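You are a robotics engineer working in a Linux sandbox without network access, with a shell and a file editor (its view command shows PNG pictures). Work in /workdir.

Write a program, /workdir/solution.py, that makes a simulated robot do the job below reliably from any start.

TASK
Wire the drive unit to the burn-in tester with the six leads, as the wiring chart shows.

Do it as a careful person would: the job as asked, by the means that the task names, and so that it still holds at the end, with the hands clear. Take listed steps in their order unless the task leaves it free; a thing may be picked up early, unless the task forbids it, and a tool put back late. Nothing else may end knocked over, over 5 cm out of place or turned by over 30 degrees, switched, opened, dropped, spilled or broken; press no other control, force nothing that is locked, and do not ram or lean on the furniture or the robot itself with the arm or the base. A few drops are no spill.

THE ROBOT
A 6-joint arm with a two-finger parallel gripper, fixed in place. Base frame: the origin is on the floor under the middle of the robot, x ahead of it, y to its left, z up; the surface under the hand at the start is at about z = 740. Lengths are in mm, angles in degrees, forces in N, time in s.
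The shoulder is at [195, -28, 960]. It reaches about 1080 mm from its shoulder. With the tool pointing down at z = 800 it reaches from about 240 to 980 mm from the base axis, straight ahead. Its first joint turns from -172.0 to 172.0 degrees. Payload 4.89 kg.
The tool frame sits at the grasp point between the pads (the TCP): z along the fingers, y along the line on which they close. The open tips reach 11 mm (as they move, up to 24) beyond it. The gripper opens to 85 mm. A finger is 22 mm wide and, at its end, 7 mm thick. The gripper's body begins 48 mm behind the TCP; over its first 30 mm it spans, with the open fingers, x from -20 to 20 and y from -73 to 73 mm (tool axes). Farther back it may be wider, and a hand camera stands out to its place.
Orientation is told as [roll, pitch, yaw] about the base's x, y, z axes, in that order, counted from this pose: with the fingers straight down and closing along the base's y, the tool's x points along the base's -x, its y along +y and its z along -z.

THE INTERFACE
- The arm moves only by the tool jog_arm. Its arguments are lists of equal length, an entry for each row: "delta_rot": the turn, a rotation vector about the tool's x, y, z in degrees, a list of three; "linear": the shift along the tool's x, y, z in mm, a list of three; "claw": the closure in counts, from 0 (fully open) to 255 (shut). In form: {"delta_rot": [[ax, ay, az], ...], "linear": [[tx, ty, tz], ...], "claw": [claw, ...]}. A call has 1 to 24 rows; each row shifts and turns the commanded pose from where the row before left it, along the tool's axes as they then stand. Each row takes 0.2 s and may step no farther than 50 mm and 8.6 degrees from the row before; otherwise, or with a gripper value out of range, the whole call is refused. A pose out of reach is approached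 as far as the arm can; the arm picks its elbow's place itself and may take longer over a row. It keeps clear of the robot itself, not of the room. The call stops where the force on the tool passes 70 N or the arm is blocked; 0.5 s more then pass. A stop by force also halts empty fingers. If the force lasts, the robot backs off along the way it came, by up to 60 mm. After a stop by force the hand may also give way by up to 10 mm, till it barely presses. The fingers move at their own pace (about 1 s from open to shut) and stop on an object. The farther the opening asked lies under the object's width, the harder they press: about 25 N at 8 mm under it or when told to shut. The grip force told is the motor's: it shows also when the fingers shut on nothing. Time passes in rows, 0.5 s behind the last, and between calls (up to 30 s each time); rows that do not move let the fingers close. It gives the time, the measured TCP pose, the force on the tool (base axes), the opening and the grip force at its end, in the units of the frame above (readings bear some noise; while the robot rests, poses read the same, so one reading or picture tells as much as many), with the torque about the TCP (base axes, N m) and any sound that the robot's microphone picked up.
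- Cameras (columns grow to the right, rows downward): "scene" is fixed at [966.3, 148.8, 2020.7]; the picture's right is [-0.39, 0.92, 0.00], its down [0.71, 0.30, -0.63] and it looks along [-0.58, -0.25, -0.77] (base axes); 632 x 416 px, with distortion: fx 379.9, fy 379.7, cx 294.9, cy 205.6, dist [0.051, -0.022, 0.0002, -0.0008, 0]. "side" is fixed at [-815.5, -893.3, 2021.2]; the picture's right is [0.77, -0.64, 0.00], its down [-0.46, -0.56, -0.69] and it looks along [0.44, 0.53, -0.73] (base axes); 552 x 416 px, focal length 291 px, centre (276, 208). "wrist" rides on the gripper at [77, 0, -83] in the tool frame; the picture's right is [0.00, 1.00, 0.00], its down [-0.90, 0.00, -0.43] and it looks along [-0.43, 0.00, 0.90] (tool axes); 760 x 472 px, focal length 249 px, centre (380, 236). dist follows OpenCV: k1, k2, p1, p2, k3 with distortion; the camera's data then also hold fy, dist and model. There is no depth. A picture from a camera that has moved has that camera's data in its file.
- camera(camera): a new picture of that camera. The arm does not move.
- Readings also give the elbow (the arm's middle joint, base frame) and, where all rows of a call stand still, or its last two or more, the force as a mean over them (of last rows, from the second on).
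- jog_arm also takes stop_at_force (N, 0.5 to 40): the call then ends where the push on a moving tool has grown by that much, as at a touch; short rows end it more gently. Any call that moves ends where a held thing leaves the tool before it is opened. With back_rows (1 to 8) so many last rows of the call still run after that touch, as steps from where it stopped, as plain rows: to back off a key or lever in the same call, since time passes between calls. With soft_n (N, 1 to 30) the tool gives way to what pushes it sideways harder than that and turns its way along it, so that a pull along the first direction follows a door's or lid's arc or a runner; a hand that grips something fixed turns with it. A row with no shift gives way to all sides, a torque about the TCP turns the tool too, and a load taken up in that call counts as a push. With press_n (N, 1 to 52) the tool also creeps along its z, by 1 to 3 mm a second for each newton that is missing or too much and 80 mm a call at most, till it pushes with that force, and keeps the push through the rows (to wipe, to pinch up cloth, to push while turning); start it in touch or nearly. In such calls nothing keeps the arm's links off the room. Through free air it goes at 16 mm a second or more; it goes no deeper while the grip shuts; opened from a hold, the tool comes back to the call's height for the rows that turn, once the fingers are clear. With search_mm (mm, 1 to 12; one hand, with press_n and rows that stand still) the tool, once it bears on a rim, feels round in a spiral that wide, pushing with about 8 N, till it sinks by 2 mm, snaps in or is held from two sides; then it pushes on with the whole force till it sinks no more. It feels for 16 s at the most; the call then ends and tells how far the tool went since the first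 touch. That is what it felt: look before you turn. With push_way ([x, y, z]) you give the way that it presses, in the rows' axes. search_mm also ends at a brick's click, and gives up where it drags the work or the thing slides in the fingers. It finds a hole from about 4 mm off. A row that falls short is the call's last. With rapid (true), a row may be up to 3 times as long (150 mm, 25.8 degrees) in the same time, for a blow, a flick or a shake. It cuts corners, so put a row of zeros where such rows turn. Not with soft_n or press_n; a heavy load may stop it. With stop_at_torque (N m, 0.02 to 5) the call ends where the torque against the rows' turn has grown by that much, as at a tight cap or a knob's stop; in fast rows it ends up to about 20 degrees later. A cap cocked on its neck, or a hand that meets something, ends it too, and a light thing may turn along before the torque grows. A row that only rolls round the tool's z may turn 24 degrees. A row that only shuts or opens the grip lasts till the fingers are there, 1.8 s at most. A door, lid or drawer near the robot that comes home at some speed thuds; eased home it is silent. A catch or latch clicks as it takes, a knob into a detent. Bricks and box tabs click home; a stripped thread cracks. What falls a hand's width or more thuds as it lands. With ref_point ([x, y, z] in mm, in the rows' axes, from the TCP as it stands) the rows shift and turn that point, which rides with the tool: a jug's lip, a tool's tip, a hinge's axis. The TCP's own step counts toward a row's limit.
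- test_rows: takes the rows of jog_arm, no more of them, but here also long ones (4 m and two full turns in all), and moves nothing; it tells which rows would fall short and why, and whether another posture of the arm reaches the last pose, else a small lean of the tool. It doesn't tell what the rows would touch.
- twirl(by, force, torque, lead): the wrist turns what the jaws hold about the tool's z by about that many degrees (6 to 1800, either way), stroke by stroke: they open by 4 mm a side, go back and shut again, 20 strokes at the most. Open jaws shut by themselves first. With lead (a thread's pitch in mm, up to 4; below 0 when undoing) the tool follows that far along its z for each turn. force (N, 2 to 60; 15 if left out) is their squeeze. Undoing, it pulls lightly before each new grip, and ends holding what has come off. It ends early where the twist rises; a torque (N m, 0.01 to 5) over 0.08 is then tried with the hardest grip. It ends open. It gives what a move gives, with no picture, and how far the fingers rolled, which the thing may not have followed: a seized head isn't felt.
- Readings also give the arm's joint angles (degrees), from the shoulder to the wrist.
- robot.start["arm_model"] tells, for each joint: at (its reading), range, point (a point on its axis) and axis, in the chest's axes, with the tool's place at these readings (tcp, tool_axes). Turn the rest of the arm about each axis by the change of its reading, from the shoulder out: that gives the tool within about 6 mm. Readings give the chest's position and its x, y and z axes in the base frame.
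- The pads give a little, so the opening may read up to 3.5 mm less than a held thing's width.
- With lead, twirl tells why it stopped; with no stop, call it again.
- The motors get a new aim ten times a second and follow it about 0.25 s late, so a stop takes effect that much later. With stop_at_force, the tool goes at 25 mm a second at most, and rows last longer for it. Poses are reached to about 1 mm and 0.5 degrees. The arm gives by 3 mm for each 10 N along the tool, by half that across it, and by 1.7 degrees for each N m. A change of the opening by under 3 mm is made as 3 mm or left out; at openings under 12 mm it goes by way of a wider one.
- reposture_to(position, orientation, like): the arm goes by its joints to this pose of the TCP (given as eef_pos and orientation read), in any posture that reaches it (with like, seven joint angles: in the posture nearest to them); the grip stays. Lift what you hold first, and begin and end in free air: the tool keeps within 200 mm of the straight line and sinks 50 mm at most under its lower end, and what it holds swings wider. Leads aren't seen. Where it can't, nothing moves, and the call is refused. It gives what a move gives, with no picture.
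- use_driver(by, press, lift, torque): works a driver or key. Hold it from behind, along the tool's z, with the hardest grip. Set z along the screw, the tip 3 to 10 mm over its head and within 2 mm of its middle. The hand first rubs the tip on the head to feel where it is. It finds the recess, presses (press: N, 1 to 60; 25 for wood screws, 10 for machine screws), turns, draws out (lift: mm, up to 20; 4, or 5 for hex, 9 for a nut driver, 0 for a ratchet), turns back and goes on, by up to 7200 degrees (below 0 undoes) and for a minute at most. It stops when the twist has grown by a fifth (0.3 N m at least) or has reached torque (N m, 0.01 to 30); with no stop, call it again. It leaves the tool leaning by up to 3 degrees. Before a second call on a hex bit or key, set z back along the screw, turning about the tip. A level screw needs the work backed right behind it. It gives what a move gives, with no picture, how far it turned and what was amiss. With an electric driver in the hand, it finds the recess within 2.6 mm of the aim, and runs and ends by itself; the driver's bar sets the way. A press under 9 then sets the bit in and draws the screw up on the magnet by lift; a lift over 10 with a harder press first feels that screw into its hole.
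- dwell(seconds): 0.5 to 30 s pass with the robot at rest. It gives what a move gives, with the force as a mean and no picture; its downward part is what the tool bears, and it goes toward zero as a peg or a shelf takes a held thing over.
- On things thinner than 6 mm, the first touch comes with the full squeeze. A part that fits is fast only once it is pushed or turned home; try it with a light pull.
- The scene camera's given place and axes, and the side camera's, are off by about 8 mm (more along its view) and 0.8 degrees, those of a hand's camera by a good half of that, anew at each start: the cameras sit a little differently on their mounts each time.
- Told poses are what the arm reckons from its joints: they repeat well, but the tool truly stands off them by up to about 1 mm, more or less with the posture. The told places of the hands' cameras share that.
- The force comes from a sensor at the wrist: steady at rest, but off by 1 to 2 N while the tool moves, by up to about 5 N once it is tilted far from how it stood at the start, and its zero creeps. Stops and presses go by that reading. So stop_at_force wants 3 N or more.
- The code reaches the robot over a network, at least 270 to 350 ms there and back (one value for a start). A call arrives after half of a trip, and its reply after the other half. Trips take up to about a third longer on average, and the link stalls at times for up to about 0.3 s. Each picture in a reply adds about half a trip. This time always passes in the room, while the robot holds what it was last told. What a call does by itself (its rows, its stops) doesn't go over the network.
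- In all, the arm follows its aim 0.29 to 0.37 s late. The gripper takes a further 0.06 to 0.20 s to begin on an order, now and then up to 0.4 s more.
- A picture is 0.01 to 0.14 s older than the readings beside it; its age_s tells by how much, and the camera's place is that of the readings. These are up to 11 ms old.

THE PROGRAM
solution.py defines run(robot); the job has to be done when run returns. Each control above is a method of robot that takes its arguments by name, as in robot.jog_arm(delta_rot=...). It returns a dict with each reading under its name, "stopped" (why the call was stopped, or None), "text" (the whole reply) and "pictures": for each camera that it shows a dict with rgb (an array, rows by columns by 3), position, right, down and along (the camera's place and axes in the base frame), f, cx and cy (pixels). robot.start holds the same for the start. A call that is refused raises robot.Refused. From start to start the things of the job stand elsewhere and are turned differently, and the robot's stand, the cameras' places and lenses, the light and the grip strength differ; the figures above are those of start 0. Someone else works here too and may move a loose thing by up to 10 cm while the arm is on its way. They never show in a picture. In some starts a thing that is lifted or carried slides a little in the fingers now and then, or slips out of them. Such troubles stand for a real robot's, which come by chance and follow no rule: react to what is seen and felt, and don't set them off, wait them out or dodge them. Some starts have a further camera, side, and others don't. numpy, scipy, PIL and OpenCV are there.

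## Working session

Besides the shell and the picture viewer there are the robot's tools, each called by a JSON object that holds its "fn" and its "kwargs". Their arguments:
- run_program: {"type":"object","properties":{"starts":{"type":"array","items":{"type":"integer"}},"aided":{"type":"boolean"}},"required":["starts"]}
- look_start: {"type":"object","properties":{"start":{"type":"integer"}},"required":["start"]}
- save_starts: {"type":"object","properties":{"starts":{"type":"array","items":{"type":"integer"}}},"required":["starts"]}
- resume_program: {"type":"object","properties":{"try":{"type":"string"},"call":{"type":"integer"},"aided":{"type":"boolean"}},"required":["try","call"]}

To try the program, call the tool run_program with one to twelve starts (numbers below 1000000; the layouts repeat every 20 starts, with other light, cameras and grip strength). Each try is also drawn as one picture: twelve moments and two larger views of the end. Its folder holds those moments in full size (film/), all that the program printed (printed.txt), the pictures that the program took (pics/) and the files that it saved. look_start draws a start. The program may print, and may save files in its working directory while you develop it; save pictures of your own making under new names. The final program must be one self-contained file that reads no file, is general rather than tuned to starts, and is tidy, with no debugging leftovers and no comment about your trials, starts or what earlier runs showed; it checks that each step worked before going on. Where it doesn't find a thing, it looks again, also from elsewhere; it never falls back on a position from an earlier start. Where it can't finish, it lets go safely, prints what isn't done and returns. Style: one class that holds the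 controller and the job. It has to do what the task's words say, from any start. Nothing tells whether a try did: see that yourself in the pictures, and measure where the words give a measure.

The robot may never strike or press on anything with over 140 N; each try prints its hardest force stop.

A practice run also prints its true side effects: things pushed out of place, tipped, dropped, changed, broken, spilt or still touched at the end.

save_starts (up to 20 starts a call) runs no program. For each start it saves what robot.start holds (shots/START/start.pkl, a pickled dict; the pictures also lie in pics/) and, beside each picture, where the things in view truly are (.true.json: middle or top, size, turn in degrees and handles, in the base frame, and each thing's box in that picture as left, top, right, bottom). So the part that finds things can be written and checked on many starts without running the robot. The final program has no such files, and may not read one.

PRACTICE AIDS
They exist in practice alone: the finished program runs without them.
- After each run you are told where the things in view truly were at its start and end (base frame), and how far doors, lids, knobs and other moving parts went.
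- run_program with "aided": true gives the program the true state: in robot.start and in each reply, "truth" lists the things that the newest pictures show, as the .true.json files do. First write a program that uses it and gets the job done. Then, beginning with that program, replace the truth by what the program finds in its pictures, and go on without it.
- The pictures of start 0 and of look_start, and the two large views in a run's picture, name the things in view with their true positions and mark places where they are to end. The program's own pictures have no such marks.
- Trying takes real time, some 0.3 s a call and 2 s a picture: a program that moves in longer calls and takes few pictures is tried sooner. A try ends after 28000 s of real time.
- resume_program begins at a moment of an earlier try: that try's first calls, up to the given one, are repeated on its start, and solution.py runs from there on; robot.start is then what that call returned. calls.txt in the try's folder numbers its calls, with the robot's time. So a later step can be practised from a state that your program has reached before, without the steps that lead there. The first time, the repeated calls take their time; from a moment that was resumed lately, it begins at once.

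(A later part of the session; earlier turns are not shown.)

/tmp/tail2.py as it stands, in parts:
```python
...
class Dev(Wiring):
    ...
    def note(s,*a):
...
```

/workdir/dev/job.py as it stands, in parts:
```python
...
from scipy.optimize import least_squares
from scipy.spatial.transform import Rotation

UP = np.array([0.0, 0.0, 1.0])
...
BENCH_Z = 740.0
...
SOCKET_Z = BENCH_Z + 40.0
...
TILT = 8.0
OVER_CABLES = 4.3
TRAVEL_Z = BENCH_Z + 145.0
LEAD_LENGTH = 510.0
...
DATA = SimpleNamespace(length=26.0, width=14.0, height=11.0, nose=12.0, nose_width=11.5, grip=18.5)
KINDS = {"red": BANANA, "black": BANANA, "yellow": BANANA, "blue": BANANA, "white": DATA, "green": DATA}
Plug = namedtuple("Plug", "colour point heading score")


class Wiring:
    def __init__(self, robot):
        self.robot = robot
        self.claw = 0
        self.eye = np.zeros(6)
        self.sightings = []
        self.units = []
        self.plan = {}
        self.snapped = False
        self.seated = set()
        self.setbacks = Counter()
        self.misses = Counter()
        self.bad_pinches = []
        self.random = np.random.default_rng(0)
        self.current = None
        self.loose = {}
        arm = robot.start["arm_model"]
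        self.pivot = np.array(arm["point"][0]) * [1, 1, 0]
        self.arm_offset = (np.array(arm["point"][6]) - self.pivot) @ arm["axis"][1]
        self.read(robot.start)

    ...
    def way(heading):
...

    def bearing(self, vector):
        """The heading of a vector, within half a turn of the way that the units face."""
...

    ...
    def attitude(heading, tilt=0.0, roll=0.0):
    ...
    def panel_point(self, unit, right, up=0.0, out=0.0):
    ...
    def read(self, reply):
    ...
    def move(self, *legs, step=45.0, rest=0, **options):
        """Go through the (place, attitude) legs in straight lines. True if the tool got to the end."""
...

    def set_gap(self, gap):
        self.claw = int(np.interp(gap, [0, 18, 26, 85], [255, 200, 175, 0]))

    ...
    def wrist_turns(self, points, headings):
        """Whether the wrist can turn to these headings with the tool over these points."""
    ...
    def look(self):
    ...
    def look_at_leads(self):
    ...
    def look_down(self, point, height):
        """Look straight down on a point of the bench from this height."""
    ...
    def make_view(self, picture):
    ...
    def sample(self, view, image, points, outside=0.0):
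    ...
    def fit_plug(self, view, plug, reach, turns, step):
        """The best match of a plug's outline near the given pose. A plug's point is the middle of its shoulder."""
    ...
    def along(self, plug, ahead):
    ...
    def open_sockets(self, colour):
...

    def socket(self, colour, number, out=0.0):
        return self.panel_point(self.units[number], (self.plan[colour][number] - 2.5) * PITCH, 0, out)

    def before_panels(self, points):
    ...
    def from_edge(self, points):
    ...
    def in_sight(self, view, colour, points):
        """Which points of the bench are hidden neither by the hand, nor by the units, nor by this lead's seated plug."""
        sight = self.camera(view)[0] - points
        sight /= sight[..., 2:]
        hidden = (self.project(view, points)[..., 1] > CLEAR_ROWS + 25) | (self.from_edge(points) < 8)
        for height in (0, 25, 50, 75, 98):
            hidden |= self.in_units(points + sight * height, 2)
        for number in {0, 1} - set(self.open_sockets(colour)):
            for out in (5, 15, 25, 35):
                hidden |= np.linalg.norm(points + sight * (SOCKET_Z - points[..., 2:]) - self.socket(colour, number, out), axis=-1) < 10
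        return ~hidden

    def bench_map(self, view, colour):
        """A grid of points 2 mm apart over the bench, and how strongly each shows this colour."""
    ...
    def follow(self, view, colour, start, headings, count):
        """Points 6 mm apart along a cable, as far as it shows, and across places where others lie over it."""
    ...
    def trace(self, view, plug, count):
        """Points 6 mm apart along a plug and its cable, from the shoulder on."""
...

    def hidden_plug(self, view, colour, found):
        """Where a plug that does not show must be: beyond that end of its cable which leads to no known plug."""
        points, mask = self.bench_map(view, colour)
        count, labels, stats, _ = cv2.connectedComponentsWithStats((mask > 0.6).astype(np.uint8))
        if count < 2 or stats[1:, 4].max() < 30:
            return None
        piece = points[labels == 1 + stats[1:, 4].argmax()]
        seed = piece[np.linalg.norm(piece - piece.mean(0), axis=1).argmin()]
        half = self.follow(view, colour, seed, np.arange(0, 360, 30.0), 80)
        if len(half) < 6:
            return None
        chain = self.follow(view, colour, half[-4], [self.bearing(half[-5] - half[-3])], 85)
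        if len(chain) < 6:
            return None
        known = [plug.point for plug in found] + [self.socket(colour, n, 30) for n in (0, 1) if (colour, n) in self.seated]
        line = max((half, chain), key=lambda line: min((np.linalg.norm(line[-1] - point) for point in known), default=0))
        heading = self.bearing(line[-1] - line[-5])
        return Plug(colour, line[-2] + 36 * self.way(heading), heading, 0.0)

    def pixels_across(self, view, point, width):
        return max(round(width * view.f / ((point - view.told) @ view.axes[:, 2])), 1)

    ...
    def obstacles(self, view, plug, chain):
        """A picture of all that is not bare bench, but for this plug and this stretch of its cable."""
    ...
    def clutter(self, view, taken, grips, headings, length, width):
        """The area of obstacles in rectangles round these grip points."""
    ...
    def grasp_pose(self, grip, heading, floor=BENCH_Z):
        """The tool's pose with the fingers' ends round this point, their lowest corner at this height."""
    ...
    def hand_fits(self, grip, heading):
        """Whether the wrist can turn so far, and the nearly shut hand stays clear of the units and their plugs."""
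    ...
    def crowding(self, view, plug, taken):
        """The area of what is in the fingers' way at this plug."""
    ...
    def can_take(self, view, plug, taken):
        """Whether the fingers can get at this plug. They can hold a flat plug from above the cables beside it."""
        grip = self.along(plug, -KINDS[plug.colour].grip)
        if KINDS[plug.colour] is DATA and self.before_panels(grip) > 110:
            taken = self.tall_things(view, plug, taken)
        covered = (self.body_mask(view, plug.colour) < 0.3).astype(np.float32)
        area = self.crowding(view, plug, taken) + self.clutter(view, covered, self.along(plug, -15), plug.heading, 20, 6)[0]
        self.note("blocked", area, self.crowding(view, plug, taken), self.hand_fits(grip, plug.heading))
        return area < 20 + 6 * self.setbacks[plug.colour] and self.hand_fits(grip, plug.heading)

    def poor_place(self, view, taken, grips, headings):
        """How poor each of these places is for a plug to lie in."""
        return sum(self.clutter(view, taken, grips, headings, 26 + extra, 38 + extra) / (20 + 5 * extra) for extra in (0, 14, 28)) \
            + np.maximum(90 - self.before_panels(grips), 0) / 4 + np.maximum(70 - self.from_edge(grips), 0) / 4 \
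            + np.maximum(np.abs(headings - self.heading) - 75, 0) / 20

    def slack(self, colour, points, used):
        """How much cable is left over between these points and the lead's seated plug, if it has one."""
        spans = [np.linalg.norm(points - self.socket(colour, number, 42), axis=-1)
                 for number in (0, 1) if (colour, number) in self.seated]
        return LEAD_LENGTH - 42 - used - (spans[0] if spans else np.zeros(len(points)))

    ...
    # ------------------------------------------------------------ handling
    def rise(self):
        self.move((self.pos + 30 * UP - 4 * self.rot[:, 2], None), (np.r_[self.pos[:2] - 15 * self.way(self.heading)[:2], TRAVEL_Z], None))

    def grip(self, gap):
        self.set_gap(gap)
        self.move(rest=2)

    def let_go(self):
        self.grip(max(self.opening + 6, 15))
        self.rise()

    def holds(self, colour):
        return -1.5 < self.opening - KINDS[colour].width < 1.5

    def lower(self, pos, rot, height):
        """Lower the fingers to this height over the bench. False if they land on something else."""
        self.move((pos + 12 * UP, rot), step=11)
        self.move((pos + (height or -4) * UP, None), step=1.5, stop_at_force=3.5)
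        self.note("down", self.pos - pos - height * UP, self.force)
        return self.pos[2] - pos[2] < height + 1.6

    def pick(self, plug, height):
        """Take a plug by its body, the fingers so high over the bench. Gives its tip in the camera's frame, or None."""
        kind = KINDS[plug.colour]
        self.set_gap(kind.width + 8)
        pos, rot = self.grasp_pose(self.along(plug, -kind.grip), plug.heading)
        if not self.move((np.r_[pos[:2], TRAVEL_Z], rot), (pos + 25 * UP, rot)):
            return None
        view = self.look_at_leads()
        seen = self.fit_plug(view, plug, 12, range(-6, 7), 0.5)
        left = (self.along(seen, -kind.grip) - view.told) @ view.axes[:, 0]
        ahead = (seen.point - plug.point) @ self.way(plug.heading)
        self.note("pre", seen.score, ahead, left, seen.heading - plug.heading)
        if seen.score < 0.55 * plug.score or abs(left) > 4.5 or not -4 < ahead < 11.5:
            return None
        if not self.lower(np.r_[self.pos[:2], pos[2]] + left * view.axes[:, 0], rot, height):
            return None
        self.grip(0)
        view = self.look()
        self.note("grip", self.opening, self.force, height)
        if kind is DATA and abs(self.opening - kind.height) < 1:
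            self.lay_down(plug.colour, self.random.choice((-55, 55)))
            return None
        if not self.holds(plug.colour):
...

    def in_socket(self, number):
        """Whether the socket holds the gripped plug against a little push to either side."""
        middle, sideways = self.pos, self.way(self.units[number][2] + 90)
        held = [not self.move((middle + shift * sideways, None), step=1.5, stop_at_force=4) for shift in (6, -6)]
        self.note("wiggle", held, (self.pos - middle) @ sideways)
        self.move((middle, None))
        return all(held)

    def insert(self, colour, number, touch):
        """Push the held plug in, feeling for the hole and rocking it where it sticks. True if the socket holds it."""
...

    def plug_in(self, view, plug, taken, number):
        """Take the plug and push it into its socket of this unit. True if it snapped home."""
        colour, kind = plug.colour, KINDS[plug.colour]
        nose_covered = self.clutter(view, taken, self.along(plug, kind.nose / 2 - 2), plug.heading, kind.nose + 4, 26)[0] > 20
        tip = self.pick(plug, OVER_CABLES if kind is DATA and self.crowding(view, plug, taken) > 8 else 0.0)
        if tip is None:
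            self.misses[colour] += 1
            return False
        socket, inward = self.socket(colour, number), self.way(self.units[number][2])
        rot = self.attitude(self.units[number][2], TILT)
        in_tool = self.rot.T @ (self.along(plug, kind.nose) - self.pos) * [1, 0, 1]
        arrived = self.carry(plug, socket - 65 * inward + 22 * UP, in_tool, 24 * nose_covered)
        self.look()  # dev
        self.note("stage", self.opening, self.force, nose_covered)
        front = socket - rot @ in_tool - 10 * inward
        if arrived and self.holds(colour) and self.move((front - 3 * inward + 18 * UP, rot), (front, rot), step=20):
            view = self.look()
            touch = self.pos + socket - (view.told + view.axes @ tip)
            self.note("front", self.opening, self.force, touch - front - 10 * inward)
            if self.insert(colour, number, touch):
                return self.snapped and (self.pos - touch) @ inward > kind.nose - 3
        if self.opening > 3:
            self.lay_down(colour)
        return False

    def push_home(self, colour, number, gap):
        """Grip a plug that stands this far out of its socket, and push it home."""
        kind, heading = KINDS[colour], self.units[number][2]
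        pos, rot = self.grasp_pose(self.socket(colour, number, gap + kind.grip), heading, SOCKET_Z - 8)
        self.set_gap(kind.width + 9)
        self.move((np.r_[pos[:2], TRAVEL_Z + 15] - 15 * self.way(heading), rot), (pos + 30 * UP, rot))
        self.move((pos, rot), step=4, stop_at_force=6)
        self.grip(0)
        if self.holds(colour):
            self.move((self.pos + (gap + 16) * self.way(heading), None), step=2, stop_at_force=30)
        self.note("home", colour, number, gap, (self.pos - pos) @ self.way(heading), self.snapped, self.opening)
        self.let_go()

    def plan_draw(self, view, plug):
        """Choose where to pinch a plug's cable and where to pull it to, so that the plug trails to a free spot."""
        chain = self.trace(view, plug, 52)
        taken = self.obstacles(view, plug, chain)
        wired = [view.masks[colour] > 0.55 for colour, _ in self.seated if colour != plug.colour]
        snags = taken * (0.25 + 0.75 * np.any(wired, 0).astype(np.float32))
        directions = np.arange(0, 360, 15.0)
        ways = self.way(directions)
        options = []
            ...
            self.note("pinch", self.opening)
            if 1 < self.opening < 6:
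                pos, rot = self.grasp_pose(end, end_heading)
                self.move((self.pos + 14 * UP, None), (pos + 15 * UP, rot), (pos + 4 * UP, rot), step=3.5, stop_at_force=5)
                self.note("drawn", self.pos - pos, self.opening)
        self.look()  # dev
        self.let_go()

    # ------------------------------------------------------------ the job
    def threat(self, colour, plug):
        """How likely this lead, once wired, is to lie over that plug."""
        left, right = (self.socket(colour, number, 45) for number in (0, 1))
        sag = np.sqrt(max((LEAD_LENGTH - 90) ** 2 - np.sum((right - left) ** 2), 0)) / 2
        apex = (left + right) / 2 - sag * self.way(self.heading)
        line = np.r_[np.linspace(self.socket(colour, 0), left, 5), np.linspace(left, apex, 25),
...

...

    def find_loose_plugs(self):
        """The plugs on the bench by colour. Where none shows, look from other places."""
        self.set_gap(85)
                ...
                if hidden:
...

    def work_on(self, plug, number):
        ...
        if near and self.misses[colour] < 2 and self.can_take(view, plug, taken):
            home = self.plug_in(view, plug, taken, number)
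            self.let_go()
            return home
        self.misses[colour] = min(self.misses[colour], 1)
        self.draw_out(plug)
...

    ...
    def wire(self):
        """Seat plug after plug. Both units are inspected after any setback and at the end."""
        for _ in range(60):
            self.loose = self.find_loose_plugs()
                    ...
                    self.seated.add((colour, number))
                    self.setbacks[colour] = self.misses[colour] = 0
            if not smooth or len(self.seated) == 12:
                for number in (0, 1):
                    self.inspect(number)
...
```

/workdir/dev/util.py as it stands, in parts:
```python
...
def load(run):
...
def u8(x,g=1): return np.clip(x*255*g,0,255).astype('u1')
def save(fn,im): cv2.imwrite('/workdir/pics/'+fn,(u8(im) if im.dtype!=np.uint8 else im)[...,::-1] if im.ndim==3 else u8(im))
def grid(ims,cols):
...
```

View /workdir/pics/seq.png

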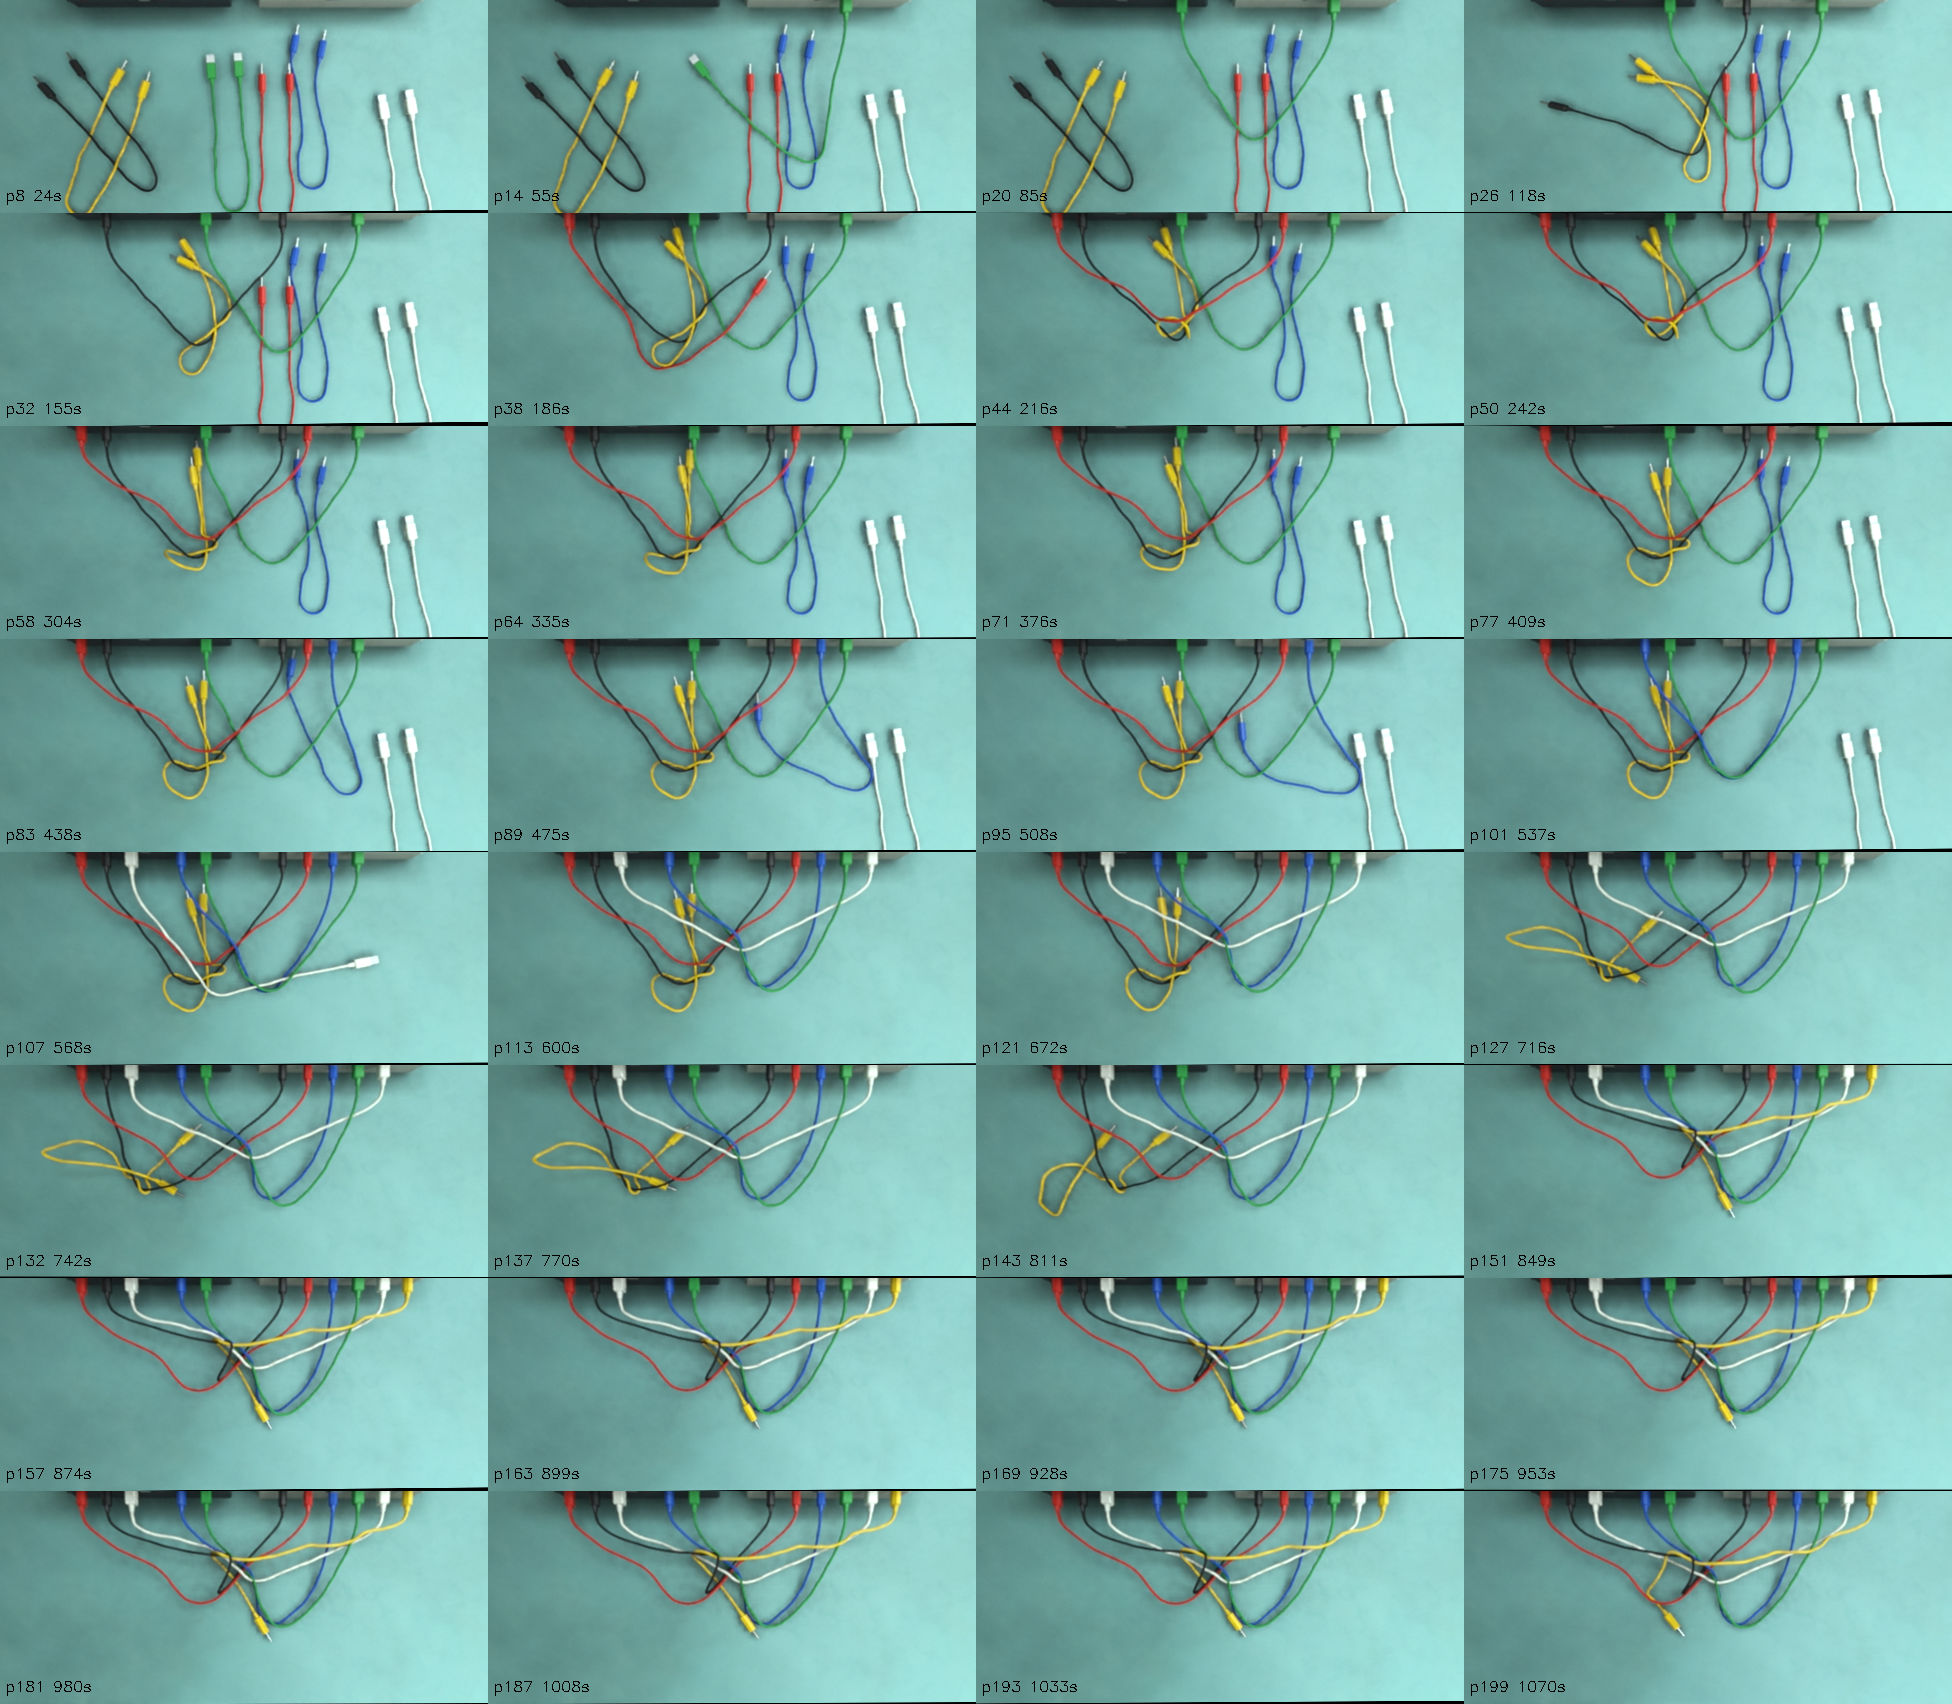

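```bash
cd /workdir/dev && sed -n '/^245s/,/^307s/p' ../runs/015_start115/notes.txt | grep -v " seat "|cut -c1-200;  sed -n '/^581s/,/^646s/p' ../runs/015_start117/notes.txt | grep -v " seat "|cut -c1-200; grep -n "" ../runs/015_start115/calls.txt | sed -n 148,160p | cut -c1-260; python3 - <<'E'
from util import *
ims=[]
for r,ii in (('015_start115',(52,53,54)),('015_start117',(102,103,104))):
    w,D=load(r)
    for i in ii:
        v=w.make_view(D['log'][i]['pic']); im=u8(v.rgb[60:440,130:630][::-1,::-1],1.2).copy(); cv2.putText(im,f"p{i} op{D['log'][i]['opening']}",(3,14),0,.5,(255,255,0),1); ims.append(im)
save('t1.png',grid(ims,3))
E
```

```text
245s p51 c145 plug [yellow [536.4 -407.0 746.0] -27.0 0.64] 1 [[yellow [533.5 -405.5 746.0] -28.0 0.71]]
245s p51 c145 blocked 148.5 148.5 False
248s p52 c147 draw [yellow [533.5 -405.5 746.0] -28.0 0.71] [13.9 [433.7 -372.3 746.0] -25.0 [402.6 -256.4 746.0] -83.1 [442.0 -342.0 746.0]]
256s p52 c150 down [-0.45 -0.28 0.40] [0.00 -0.10 0.40]
258s p52 c151 pinch 3.20
263s p52 c152 drawn [15.4 -65.1 14.5] 3.20
267s p53 c155 STOP None [8.8 -8.7 -12.0] [36.8 -37.5 -38.1]
269s p53 c156 STOP None [-9.8 8.1 9.7] [-0.20 0.20 0.30]
278s p54 c161 home red 0 2.00 6.4 True 11.9
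296s p56 c171 home red 1 1.50 5.6 True 11.9
304s p58 c177 blocked 169.6 169.6 False
304s p58 c177 blocked 153.3 129.3 True
307s p59 c179 plug [yellow [380.9 -319.8 746.0] -119.0 0.50] 1 [[yellow [380.4 -320.1 746.0] -120.0 0.50]]
581s p101 c305 plug [red [637.2 -397.7 746.0] -150.0 0.58] 1 []
583s p102 c307 draw [red [637.2 -397.7 746.0] -150.0 0.58] [33.6 [721.9 -353.8 746.0] 28.5 [721.9 -213.8 746.0] 89.5 [715.7 -297.1 746.0]]
592s p102 c310 down [0.12 0.28 0.10] [0.40 1.40 0.50]
594s p102 c311 pinch 1.60
600s p102 c312 drawn [-0.81 -86.2 14.5] 1.60
606s p103 c315 STOP None [7.8 -4.42 -21.1] [39.5 -24.0 -48.3]
609s p103 c316 STOP None [-6.8 6.0 22.4] [0.90 -0.50 0.40]
619s p104 c321 home red 0 3.50 4.01 True 12.5
631s p104 c327 home white 0 1.25 1.01 True 14.1
646s p108 c337 plug [red [707.4 -357.2 746.0] 20.0 0.68] 1 [[red [705.9 -357.8 746.0] 23.0 0.66]]
148:148 251.7 s jog_arm
149:149 253.3 s jog_arm
150:150 256.2 s jog_arm
151:151 257.7 s jog_arm
152:152 263.0 s jog_arm
153:153 263.4 s camera
154:154 265.1 s jog_arm
155:155 266.6 s jog_arm
156:156 268.8 s jog_arm
157:157 269.1 s camera
158:158 271.3 s jog_arm
159:159 273.8 s jog_arm
160:160 275.7 s jog_arm
```

View /workdir/pics/t1.png

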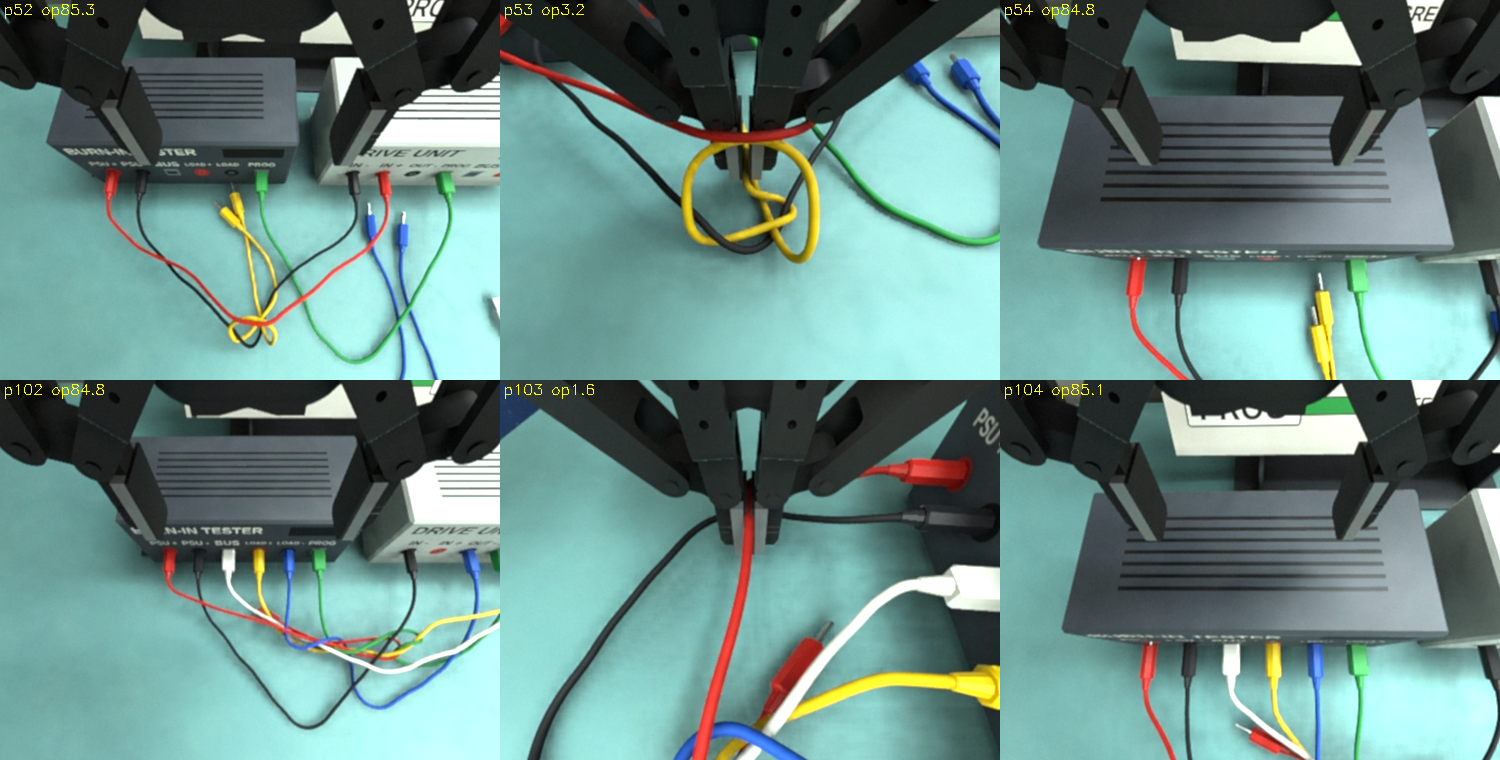

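```bash
cd /workdir/dev && python3 - <<'E'
s=open('job.py').read()
def rep(a,b,n=1):
    global s
    assert s.count(a)==n,(a,s.count(a)); s=s.replace(a,b)
def block(start,end,new):
    global s
    a=s.index(start); b=s.index(end,a); s=s[:a]+new+s[b:]

rep('''    def set_gap(self, gap):''','''    def ease(self, *legs, limit=6.0, step=20.0):
        """Go through the legs slowly. Where something resists with this force, back off a little and give False."""
        for leg in legs:
            start = self.pos
            if not self.move(leg, step=step, stop_at_force=limit):
                way_back = start - self.pos
                self.note("snag", self.reply["stopped"], self.pos - leg[0], self.force)
                self.move((self.pos + way_back * 25 / max(np.linalg.norm(way_back), 25), None), step=8)
                return False
        return True

    def set_gap(self, gap):''')

block("    def hidden_plug(","    def pixels_across(",'''    def stretch(self, view, colour):
        """Points 6 mm apart along the best seen stretch of a cable, from end to end. None if no cable shows."""
        points, mask = self.bench_map(view, colour)
        count, labels, stats, _ = cv2.connectedComponentsWithStats((mask > 0.6).astype(np.uint8))
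        if count < 2 or stats[1:, 4].max() < 30:
            return None
        piece = points[labels == 1 + stats[1:, 4].argmax()]
        seed = piece[np.linalg.norm(piece - piece.mean(0), axis=1).argmin()]
        half = self.follow(view, colour, seed, np.arange(0, 360, 30.0), 80)
        if len(half) < 6:
            return None
        chain = np.r_[half[:-4:-1], self.follow(view, colour, half[-4], [self.bearing(half[-5] - half[-3])], 82)]
        return chain if len(chain) > 8 else None

    def hidden_plug(self, view, colour, found):
        """Where a plug that does not show must be: beyond that end of its cable which leads to no known plug."""
        chain = self.stretch(view, colour)
        if chain is None:
            return None
        known = [plug.point for plug in found] + [self.socket(colour, number, 30) for number in self.filled(colour)]
        from_known = [min((np.linalg.norm(chain[end] - point) for point in known), default=0) for end in (0, -1)]
        if from_known[0] > from_known[1]:
            chain = chain[::-1]
        heading = self.bearing(chain[-1] - chain[-5])
        return Plug(colour, chain[-2] + 36 * self.way(heading), heading, 0.0)

    def bridge(self, view, plug):
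        """Like trace, for a cable that is lost in a bundle: it goes straight on to the stretch that shows best."""
        chain = self.stretch(view, plug.colour)
        if chain is None:
            return []
        body = self.along(plug, -np.arange(0, 42, 6))
        ends = [self.socket(plug.colour, number, 40) for number in self.filled(plug.colour)]
        costs = [np.linalg.norm(chain[end] - body[-1]) - sum(np.linalg.norm(chain[end] - point) for point in ends)
                 for end in (0, -1)]
        if costs[0] > costs[1]:
            chain = chain[::-1]
        gap = np.linspace(body[-1], chain[0], 2 + int(np.linalg.norm(chain[0] - body[-1]) / 6))
        return np.r_[body[:-1], gap[:-1], chain][:64]

''')
rep('''    def socket(self, colour, number, out=0.0):''','''    def filled(self, colour):
        return [number for number in (0, 1) if (colour, number) in self.seated]

    def socket(self, colour, number, out=0.0):''')
rep("for number in {0, 1} - set(self.open_sockets(colour)):","for number in self.filled(colour):")
rep('''        spans = [np.linalg.norm(points - self.socket(colour, number, 42), axis=-1)
                 for number in (0, 1) if (colour, number) in self.seated]
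''','''        spans = [np.linalg.norm(points - self.socket(colour, number, 42), axis=-1) for number in self.filled(colour)]
''')
rep("        return area < 20 + 6 * self.setbacks[plug.colour] and self.hand_fits(grip, plug.heading)",
    "        return area < 16 + (2 + self.setbacks[plug.colour]) ** 2 and self.hand_fits(grip, plug.heading)")
rep('''    def poor_place(self''','''    def wired_mask(self, view, colour):
        """A picture of the other leads that are plugged in."""
        wired = np.zeros(view.teal.shape, np.float32)
        for other in {name for name, _ in self.seated} - {colour}:
            wired[view.masks[other] > 0.55] = 1
        return wired

    def poor_place(self''')

block("    def rise(self):","    def in_socket(",'''    def grip(self, gap):
        self.set_gap(gap)
        self.move(rest=2)

    def holds(self, colour):
        return abs(self.opening - KINDS[colour].width) < 1.5

    def let_go(self):
        """Open the fingers and rise. If a cable clings to them, they open wider."""
        for gap in (max(self.opening + 6, 15), 40, 85):
            self.grip(min(gap, 85))
            above = np.r_[self.pos[:2] - 15 * self.way(self.heading)[:2], max(TRAVEL_Z, self.pos[2])]
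            if self.ease((self.pos + 30 * UP - 4 * self.rot[:, 2], None), (above, None)):
                return
        self.move((above, None), step=10)

    def lower(self, pos, rot, height):
        """Lower the fingers till they are so high over the bench, or touch. Gives the height that they reach."""
        if self.move((pos + 12 * UP, rot), step=10, stop_at_force=6):
            self.move((pos + (height or -4) * UP, None), step=1.5, stop_at_force=3.5)
        self.note("down", self.pos - pos - height * UP, self.force)
        return self.pos[2] - pos[2]

    def pick(self, plug, height):
        """Take a plug by its body, the fingers so high over the bench. Gives its tip in the camera's frame, or None.

        A plug that is held in a way unfit for plugging in is laid down in a free place instead.
        """
        kind = KINDS[plug.colour]
        self.set_gap(kind.width + 8)
        pos, rot = self.grasp_pose(self.along(plug, -kind.grip), plug.heading)
        if not self.move((np.r_[pos[:2], TRAVEL_Z], rot), (pos + 25 * UP, rot)):
            return None
        view = self.look_at_leads()
        seen = self.fit_plug(view, plug, 12, range(-6, 7), 0.5)
        left = (self.along(seen, -kind.grip) - view.told) @ view.axes[:, 0]
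        ahead = (seen.point - plug.point) @ self.way(plug.heading)
        self.note("pre", seen.score, ahead, left, seen.heading - plug.heading)
        if seen.score < 0.55 * plug.score or abs(left) > 4.5 or not -4 < ahead < 11.5:
            return None
        reached = self.lower(np.r_[self.pos[:2], pos[2]] + left * view.axes[:, 0], rot, height)
        self.grip(0)
        view = self.look()
        self.note("grip", self.opening, self.force, height)
        if kind is DATA and abs(self.opening - kind.height) < 1:
            self.lay_down(plug, self.random.choice((-55, 55)))
        elif self.holds(plug.colour) and reached > height + 1.6:
            self.lay_down(plug)
        elif self.holds(plug.colour):
            return (self.along(plug, kind.nose) - view.told) @ view.axes * [0, 1, 1]
        return None

    def carry(self, view, plug, taken, goal, rot):
        """Carry the held plug to this pose of the tool, clear of the panels. True if it got there in the fingers.

        It is first pulled from under what lies over its nose, and goes high where it has a wired lead to climb.
        """
        kind = KINDS[plug.colour]
        nose_covered = self.clutter(view, taken, self.along(plug, kind.nose / 2 - 2), plug.heading, kind.nose + 4, 26)
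        wired = cv2.dilate(self.wired_mask(view, plug.colour) * taken, np.ones((9, 9)))
        under_lead = self.sample(view, wired, self.trace(view, plug, 30)[None]).max() > 0.5
        start = self.pos - 24 * (nose_covered[0] > 20) * self.way(plug.heading) + 6 * UP
        lifted = np.r_[start[:2], self.pos[2] + (110 if under_lead or self.misses[plug.colour] else 56)]
        clear = lifted - max(85 - self.before_panels(start), 0) * self.way(self.heading)
        over = np.r_[goal[:2] + 0.1 * (clear - goal)[:2], clear[2]]
        self.note("carry", nose_covered[0] > 20, under_lead)
        return self.ease((start, None), (lifted, None), (clear, None), (over, rot), (goal, rot),
                         limit=min(6 + self.setbacks[plug.colour], 16)) and self.holds(plug.colour)

    def lay_down(self, plug, roll=0.0):
        """Put the held plug down on a free spot near where it lay; with a roll, tip it over from its edge."""
        right, out = (a.ravel() for a in np.meshgrid(np.arange(-400.0, 400, 12), np.arange(130.0, 290, 12)))
        spots = self.panel_point(self.middle, right, BENCH_Z + 6 - SOCKET_Z, out)
        others = [mask > 0.55 for name, mask in self.overview.masks.items() if name != plug.colour]
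        cost = self.poor_place(self.overview, np.max(others, 0).astype(np.float32), spots, self.heading) \\
            + np.linalg.norm(spots - plug.point, axis=1) / 40 + np.maximum(120 - self.slack(plug.colour, spots, 42), 0) / 4
        spot = spots[cost.argmin()]
        pos, rot = self.grasp_pose(spot, self.heading)
        away = self.pos - 22 * self.way(self.bearing(-self.rot[:, 0])) + 4 * UP
        self.note("lay down", plug.colour, pos, cost.min(), roll)
        lifted = np.r_[away[:2], max(away[2], pos[2] + 56)]
        if self.ease((away, None), (lifted, None), (pos + 56 * UP, rot), (pos + 15 * UP, rot)) and roll:
            rot = self.attitude(self.heading, TILT, roll)
            self.move((spot + 22 * UP - 18 * rot[:, 2], rot))
        else:
            self.move((np.r_[self.pos[:2], pos[2] - 2], None), step=3, stop_at_force=3.5)

''')

block("    def plug_in(","    def push_home(",'''    def plug_in(self, view, plug, taken, number):
        """Take the plug and push it into its socket of this unit. True if it snapped home."""
        colour, kind = plug.colour, KINDS[plug.colour]
        tip = self.pick(plug, OVER_CABLES if kind is DATA and self.crowding(view, plug, taken) > 8 else 0.0)
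        if tip is None:
            return False
        socket, inward = self.socket(colour, number), self.way(self.units[number][2])
        rot = self.attitude(self.units[number][2], TILT)
        front = socket - 10 * inward - rot @ (self.rot.T @ (self.along(plug, kind.nose) - self.pos) * [1, 0, 1])
        arrived = self.carry(view, plug, taken, front - 45 * inward + 22 * UP, rot)
        self.look()  # dev
        self.note("stage", self.opening, self.force, False)
        if arrived and self.ease((front - 3 * inward + 18 * UP, rot), (front, rot), limit=8 + self.setbacks[colour]):
            view = self.look()
            touch = self.pos + socket - (view.told + view.axes @ tip)
            self.note("front", self.opening, self.force, touch - front - 10 * inward)
            if self.insert(colour, number, touch):
                return self.snapped and (self.pos - touch) @ inward > kind.nose - 3
        if self.opening > 3:
            self.lay_down(plug)
        return False

''')

block("    def plan_draw(","    # ------------------------------------------------------------ the job",'''    def trailing(self, joints, ways):
        """How a cable with these joints would trail, 10 mm by 10 mm, if its first were pulled along each of the ways."""
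        links = np.linalg.norm(np.diff(joints, axis=0), axis=1)
        rope = np.repeat(joints[:, None], len(ways), 1)
        for _ in range(22):
            rope = rope.copy()
            rope[0] += 10 * ways
            for k, link in enumerate(links):
                vector = rope[k + 1] - rope[k]
                rope[k + 1] = rope[k] + vector * link / np.linalg.norm(vector, axis=1, keepdims=True)
            yield rope

    def draws(self, view, plug, chain):
        """The ways to pinch a plug's cable and pull it so that the plug trails to a free spot, each with its cost."""
        if len(chain) < 11:
            return
        taken = self.obstacles(view, plug, chain)
        snags = taken * (0.1 + 0.9 * self.wired_mask(view, plug.colour))
        directions = np.arange(0, 360, 15.0)
        ways = self.way(directions)
        for index in range(8 if plug.score else 16, len(chain) - 2, 2):
            pinch, heading = chain[index], self.bearing(chain[index - 2] - chain[index + 2])
            if abs(heading - self.heading) > 100:
                heading -= np.sign(heading - self.heading) * 180
            shown = self.sample(view, view.masks[plug.colour], chain[None, index - 1:index + 2] - 3 * UP).min()
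            if shown < 0.3 or not self.hand_fits(pinch, heading):
                continue
            effort = index / 12 + max(index - 22, 0) / 6 + max(20 - self.from_edge(pinch), 0) \\
                + self.clutter(view, taken, pinch, heading, 26, 32)[0] / 5 \\
                + self.clutter(view, snags, pinch, heading, 44, 48)[0] / 30 \\
                + 15 * sum(np.linalg.norm(pinch - tried) < 15 for tried in self.pinches) \\
                + 20 * sum(np.linalg.norm(pinch - self.socket(plug.colour, n, 42)) < 90 for n in self.filled(plug.colour))
            joints = chain[np.round(np.linspace(index, 2, 1 + round((index - 2) / 4))).astype(int)]
            for rope in self.trailing(joints, ways):
                hand, tail = rope[0], rope[-1]
                effort = effort + 0.15 + self.clutter(view, snags, hand + 11 * ways, directions, 8, 28) / 10
                headings = self.bearing(tail - rope[-2])
                turn = (self.bearing(rope[1] - hand) - self.bearing(joints[1] - joints[0]) + 180) % 360 - 180
                cost = effort + self.poor_place(view, taken, tail - 7 * self.way(headings), headings) \\
                    + np.maximum(30 - self.slack(plug.colour, hand, 6 * index), 0) \\
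                    + np.maximum(90 - self.before_panels(hand), 0) + np.maximum(20 - self.from_edge(hand), 0)
                cost[(ways @ (joints[1] - joints[0]) > 0) | (np.linalg.norm(tail - joints[-1], axis=1) < 20)
                     | (self.before_panels(hand) < 50) | (self.from_edge(hand) < 0)
                     | ~self.wrist_turns(hand, heading + turn)] = np.inf
                best = cost.argmin()
                if np.isfinite(cost[best]):
                    yield Draw(cost[best], pinch, heading, hand[best], heading + turn[best])

    def draw_out(self, plug):
        """Pull a plug that the fingers cannot get at into the open by its cable."""
        view = self.look_down(self.along(plug, -70) - 45 * self.way(self.heading), 310)
        options = list(self.draws(view, plug, self.trace(view, plug, 52)))
        if all(option.cost > 20 for option in options):
            options += self.draws(view, plug, self.bridge(view, plug))
        draw = min(options, key=lambda option: option.cost, default=None)
        self.note("draw", plug, draw)
        if draw is None:
            return
        self.pinches.append(draw.pinch)
        self.set_gap(15)
        pos, rot = self.grasp_pose(draw.pinch, draw.heading)
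        if self.move((np.r_[pos[:2], TRAVEL_Z], rot), (pos + 45 * UP, rot)):
            self.lower(pos, rot, 0.0)
            self.grip(0)
            self.note("pinch", self.opening)
            if 1 < self.opening < 6:
                pos, rot = self.grasp_pose(draw.end, draw.end_heading)
                self.ease((self.pos + 14 * UP, None), (pos + 15 * UP, rot), (pos + 4 * UP, rot),
                          limit=min(5 + self.setbacks[plug.colour] / 3, 9), step=3.5)
                self.note("drawn", self.pos - pos, self.opening)
        self.look()  # dev
        self.let_go()

''')
rep('Plug = namedtuple("Plug", "colour point heading score")','Plug = namedtuple("Plug", "colour point heading score")\nDraw = namedtuple("Draw", "cost pinch heading end end_heading")')
rep("self.bad_pinches = []","self.pinches = []")

block("    def threat(","    def find_loose_plugs(",'''    def arc_distance(self, colour, points):
        """How near this lead, once wired, will come to the points."""
        left, right = (self.socket(colour, number, 45) for number in (0, 1))
        sag = np.sqrt(max((LEAD_LENGTH - 90) ** 2 - np.sum((right - left) ** 2), 0)) / 2
        apex = (left + right) / 2 - sag * self.way(self.heading)
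        arc = np.r_[np.linspace(self.socket(colour, 0), left, 5), np.linspace(left, apex, 25),
                    np.linspace(apex, right, 25), np.linspace(right, self.socket(colour, 1), 5)]
        return cdist(arc[:, :2], points[:, :2]).min()

    def choose_lead(self, view):
        """The lead to work on: one that is begun, or else the first in the order that buries the others least.

        A stubborn lead waits for its next turn.
        """
        patience = min(self.setbacks[colour] // 8 for colour in self.loose)
        plugs = {colour: pair for colour, pair in self.loose.items() if self.setbacks[colour] // 8 == patience}
        if self.current in plugs:
            return self.current
        for colour, pair in plugs.items():
            if len(pair) == 1:
                return colour
        cables = {colour: np.concatenate([self.trace(view, plug, 44) for plug in pair]) for colour, pair in plugs.items()}
        wired = [colour for colour in self.plan if not self.open_sockets(colour)]
        covers, crowds, crosses, tangled = {}, {}, {}, {}
        for a, b in itertools.product(self.plan, plugs):
            crosses[a, b] = self.arc_distance(a, cables[b]) < 15
            if a in plugs:
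                tangled[a, b] = cdist(cables[a], cables[b]).min() < 5
                covers[a, b] = np.array([np.exp(-(self.arc_distance(a, self.along(plug, [-19])) / 30) ** 2) for plug in plugs[b]])
                crowds[a, b] = np.array([min(self.crowding(view, plug, view.masks[a]) / 60, 1) for plug in plugs[b]])

        def trouble(order):
            total = 0.0
            for i, b in enumerate(order):
                hindrance = np.zeros(2) + sum(covers[a, b] for a in order[:i]) + sum(crowds[a, b] for a in order[i + 1:])
                dragged = any(tangled[a, b] for a in order[:i])
                depth = dragged + sum(dragged or crosses[a, b] for a in wired + list(order[:i]))
                total += np.sum(hindrance ** 0.8) + 0.15 * depth ** 2 - 0.02 * i * (self.plan[b][1] - self.plan[b][0])
            return total

        self.note("order", min(itertools.permutations(plugs), key=trouble))
        return min(itertools.permutations(plugs), key=trouble)[0]

    def choose_plug(self, view, colour):
        """The plug to take and its unit. Its cable must not come to cross the other plug; a free, near plug goes first."""
        pair = self.loose[colour]
        if len(pair) == 1:
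            return pair[0], self.open_sockets(colour)[0]
        facing = sum(self.way(plug.heading) for plug in pair) + 0.5 * self.way(self.heading)
        pair = sorted(pair, key=lambda plug: np.cross(plug.point, facing)[2])

        def rank(number):
            plug, socket = pair[number], self.socket(colour, number)
            room = (socket - pair[1 - number].point) @ self.way(self.heading + 90 - 180 * number)
            free = self.can_take(view, plug, self.obstacles(view, plug, self.trace(view, plug, 11)))
            return room < 0, not free, room < 60, room

        number = min((0, 1), key=rank)
        return pair[number], number

''')
rep('''            home = self.plug_in(view, plug, taken, number)
            self.let_go()
''','''            home = self.plug_in(view, plug, taken, number)
            self.misses[colour] += 1
            self.let_go()
''')
rep("for _ in range(60):","for _ in range(90):")
rep('''                    self.setbacks[colour] = self.misses[colour] = 0
''','''                    self.setbacks[colour] = self.misses[colour] = 0
                    self.pinches.clear()
''')
rep("from scipy.spatial.transform import Rotation","from scipy.spatial.distance import cdist\nfrom scipy.spatial.transform import Rotation")
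open('job.py','w').write(s)
E
cat t3.py | head -30; cat t7.py | head -40
```

```text
from util import *
J.Wiring.note=lambda s,*a: print(f'{a[1]:.0f}/{a[2]:.0f}',end=' ')
for r,i in [(r,7) for r in RUNS[:6]]+[('012_start109',p) for p in (20,32,44,62,82,136,148)]:
    w,D=load(r); w.seated=set(D['log'][i].get('seated',()))
    w.plan={'red': (0, 1), 'yellow': (3, 5), 'green': (5, 3), 'blue': (4, 2), 'black': (1, 0), 'white': (2, 4)}
    w.edge=w.middle[:2]@w.way(w.heading)[:2]-350
    v=w.make_view(D['log'][i]['pic'])
    v.masks=w.lead_masks(v)
    w.loose=P={c:w.find_plugs(v,c) for c in J.KINDS if w.open_sockets(c)}
    print(r,i,end=': ')
    for c in P:
        print(c,end=' ')
        for p in P[c]: w.can_take(v,p,w.obstacles(v,p,w.trace(v,p,11)))
    c=w.choose_lead(v); print('->',c,w.choose_plug(v,c)[1],round(w.arm_offset))
from util import *
J.Wiring.note=lambda s,*a: None
ims=[]
def px(w,v,P): return np.round((np.array([610-1,290-1])-w.project(v,P))*1.3*8).astype(np.int32)
for r,i,c,hide in [('010_start0',77,'red',0),('010_start1',99,'black',1),('010_start1',84,'yellow',0),('010_start1',40,'green',0),('010_start12',57,'red',0),('010_start12',62,'red',0),('010_start0',28,'green',0),('010_start1',56,'white',1),('010_start1',73,'black',0),('010_start0',68,'red',0),('010_start1',101,'green',0),('010_start8',55,'yellow',0)]:
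    w,D=load(r); w.plan=D['plan']; w.edge=w.middle[:2]@w.way(w.heading)[:2]-350; w.seated=set(D['log'][i]['seated'])
    if i==99: w.seated.discard(('black',0))
    v=w.make_view(D['log'][i]['pic']); v.masks=w.lead_masks(v)
    t=time.time()
    P=[] if hide else w.find_plugs(v,c)
    h=w.hidden_plug(v,c,P) if len(P)<len(w.open_sockets(c)) else None
    p=h or max(P,key=lambda p:w.crowding(v,p,w.obstacles(v,p,w.trace(v,p,11))))
    t1=time.time()-t
    ch=w.trace(v,p,52); pl=w.plan_draw(v,p)
    print(r,i,c,[round(q.score,2) for q in P],h is not None,len(ch),pl and round(pl[0],1),round(t1,1),round(time.time()-t,1))
    im=cv2.resize(u8(v.rgb[0:290,150:610])[::-1,::-1],None,fx=1.3,fy=1.3)
    for q in px(w,v,ch): cv2.circle(im,tuple(q),8,(255,0,255),-1,shift=3)
    if pl:
        a,b,e=px(w,v,np.array([pl[1],pl[3],pl[5]])); cv2.arrowedLine(im,tuple(a),tuple(b),(255,128,0),2,shift=3); cv2.circle(im,tuple(e),40,(255,255,255),1,shift=3)
    ims.append(im)
save('t1.png',grid(ims,3))
for r in ['010_start12','010_start1','010_start0']:
    w,D=load(r); T={}
    for L in D['log'][-3:]:
        tr=L['truth']
        for t in (tr['things'] if isinstance(tr,dict) else tr):
            if 'plug' in t['name'] and t['centre'][2]>770: T[tuple(t['centre'])]=t['name']
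    print(r,[f"{n[:3]} {w.before_panels(np.array(c)):.1f}" for c,n in T.items()])
```

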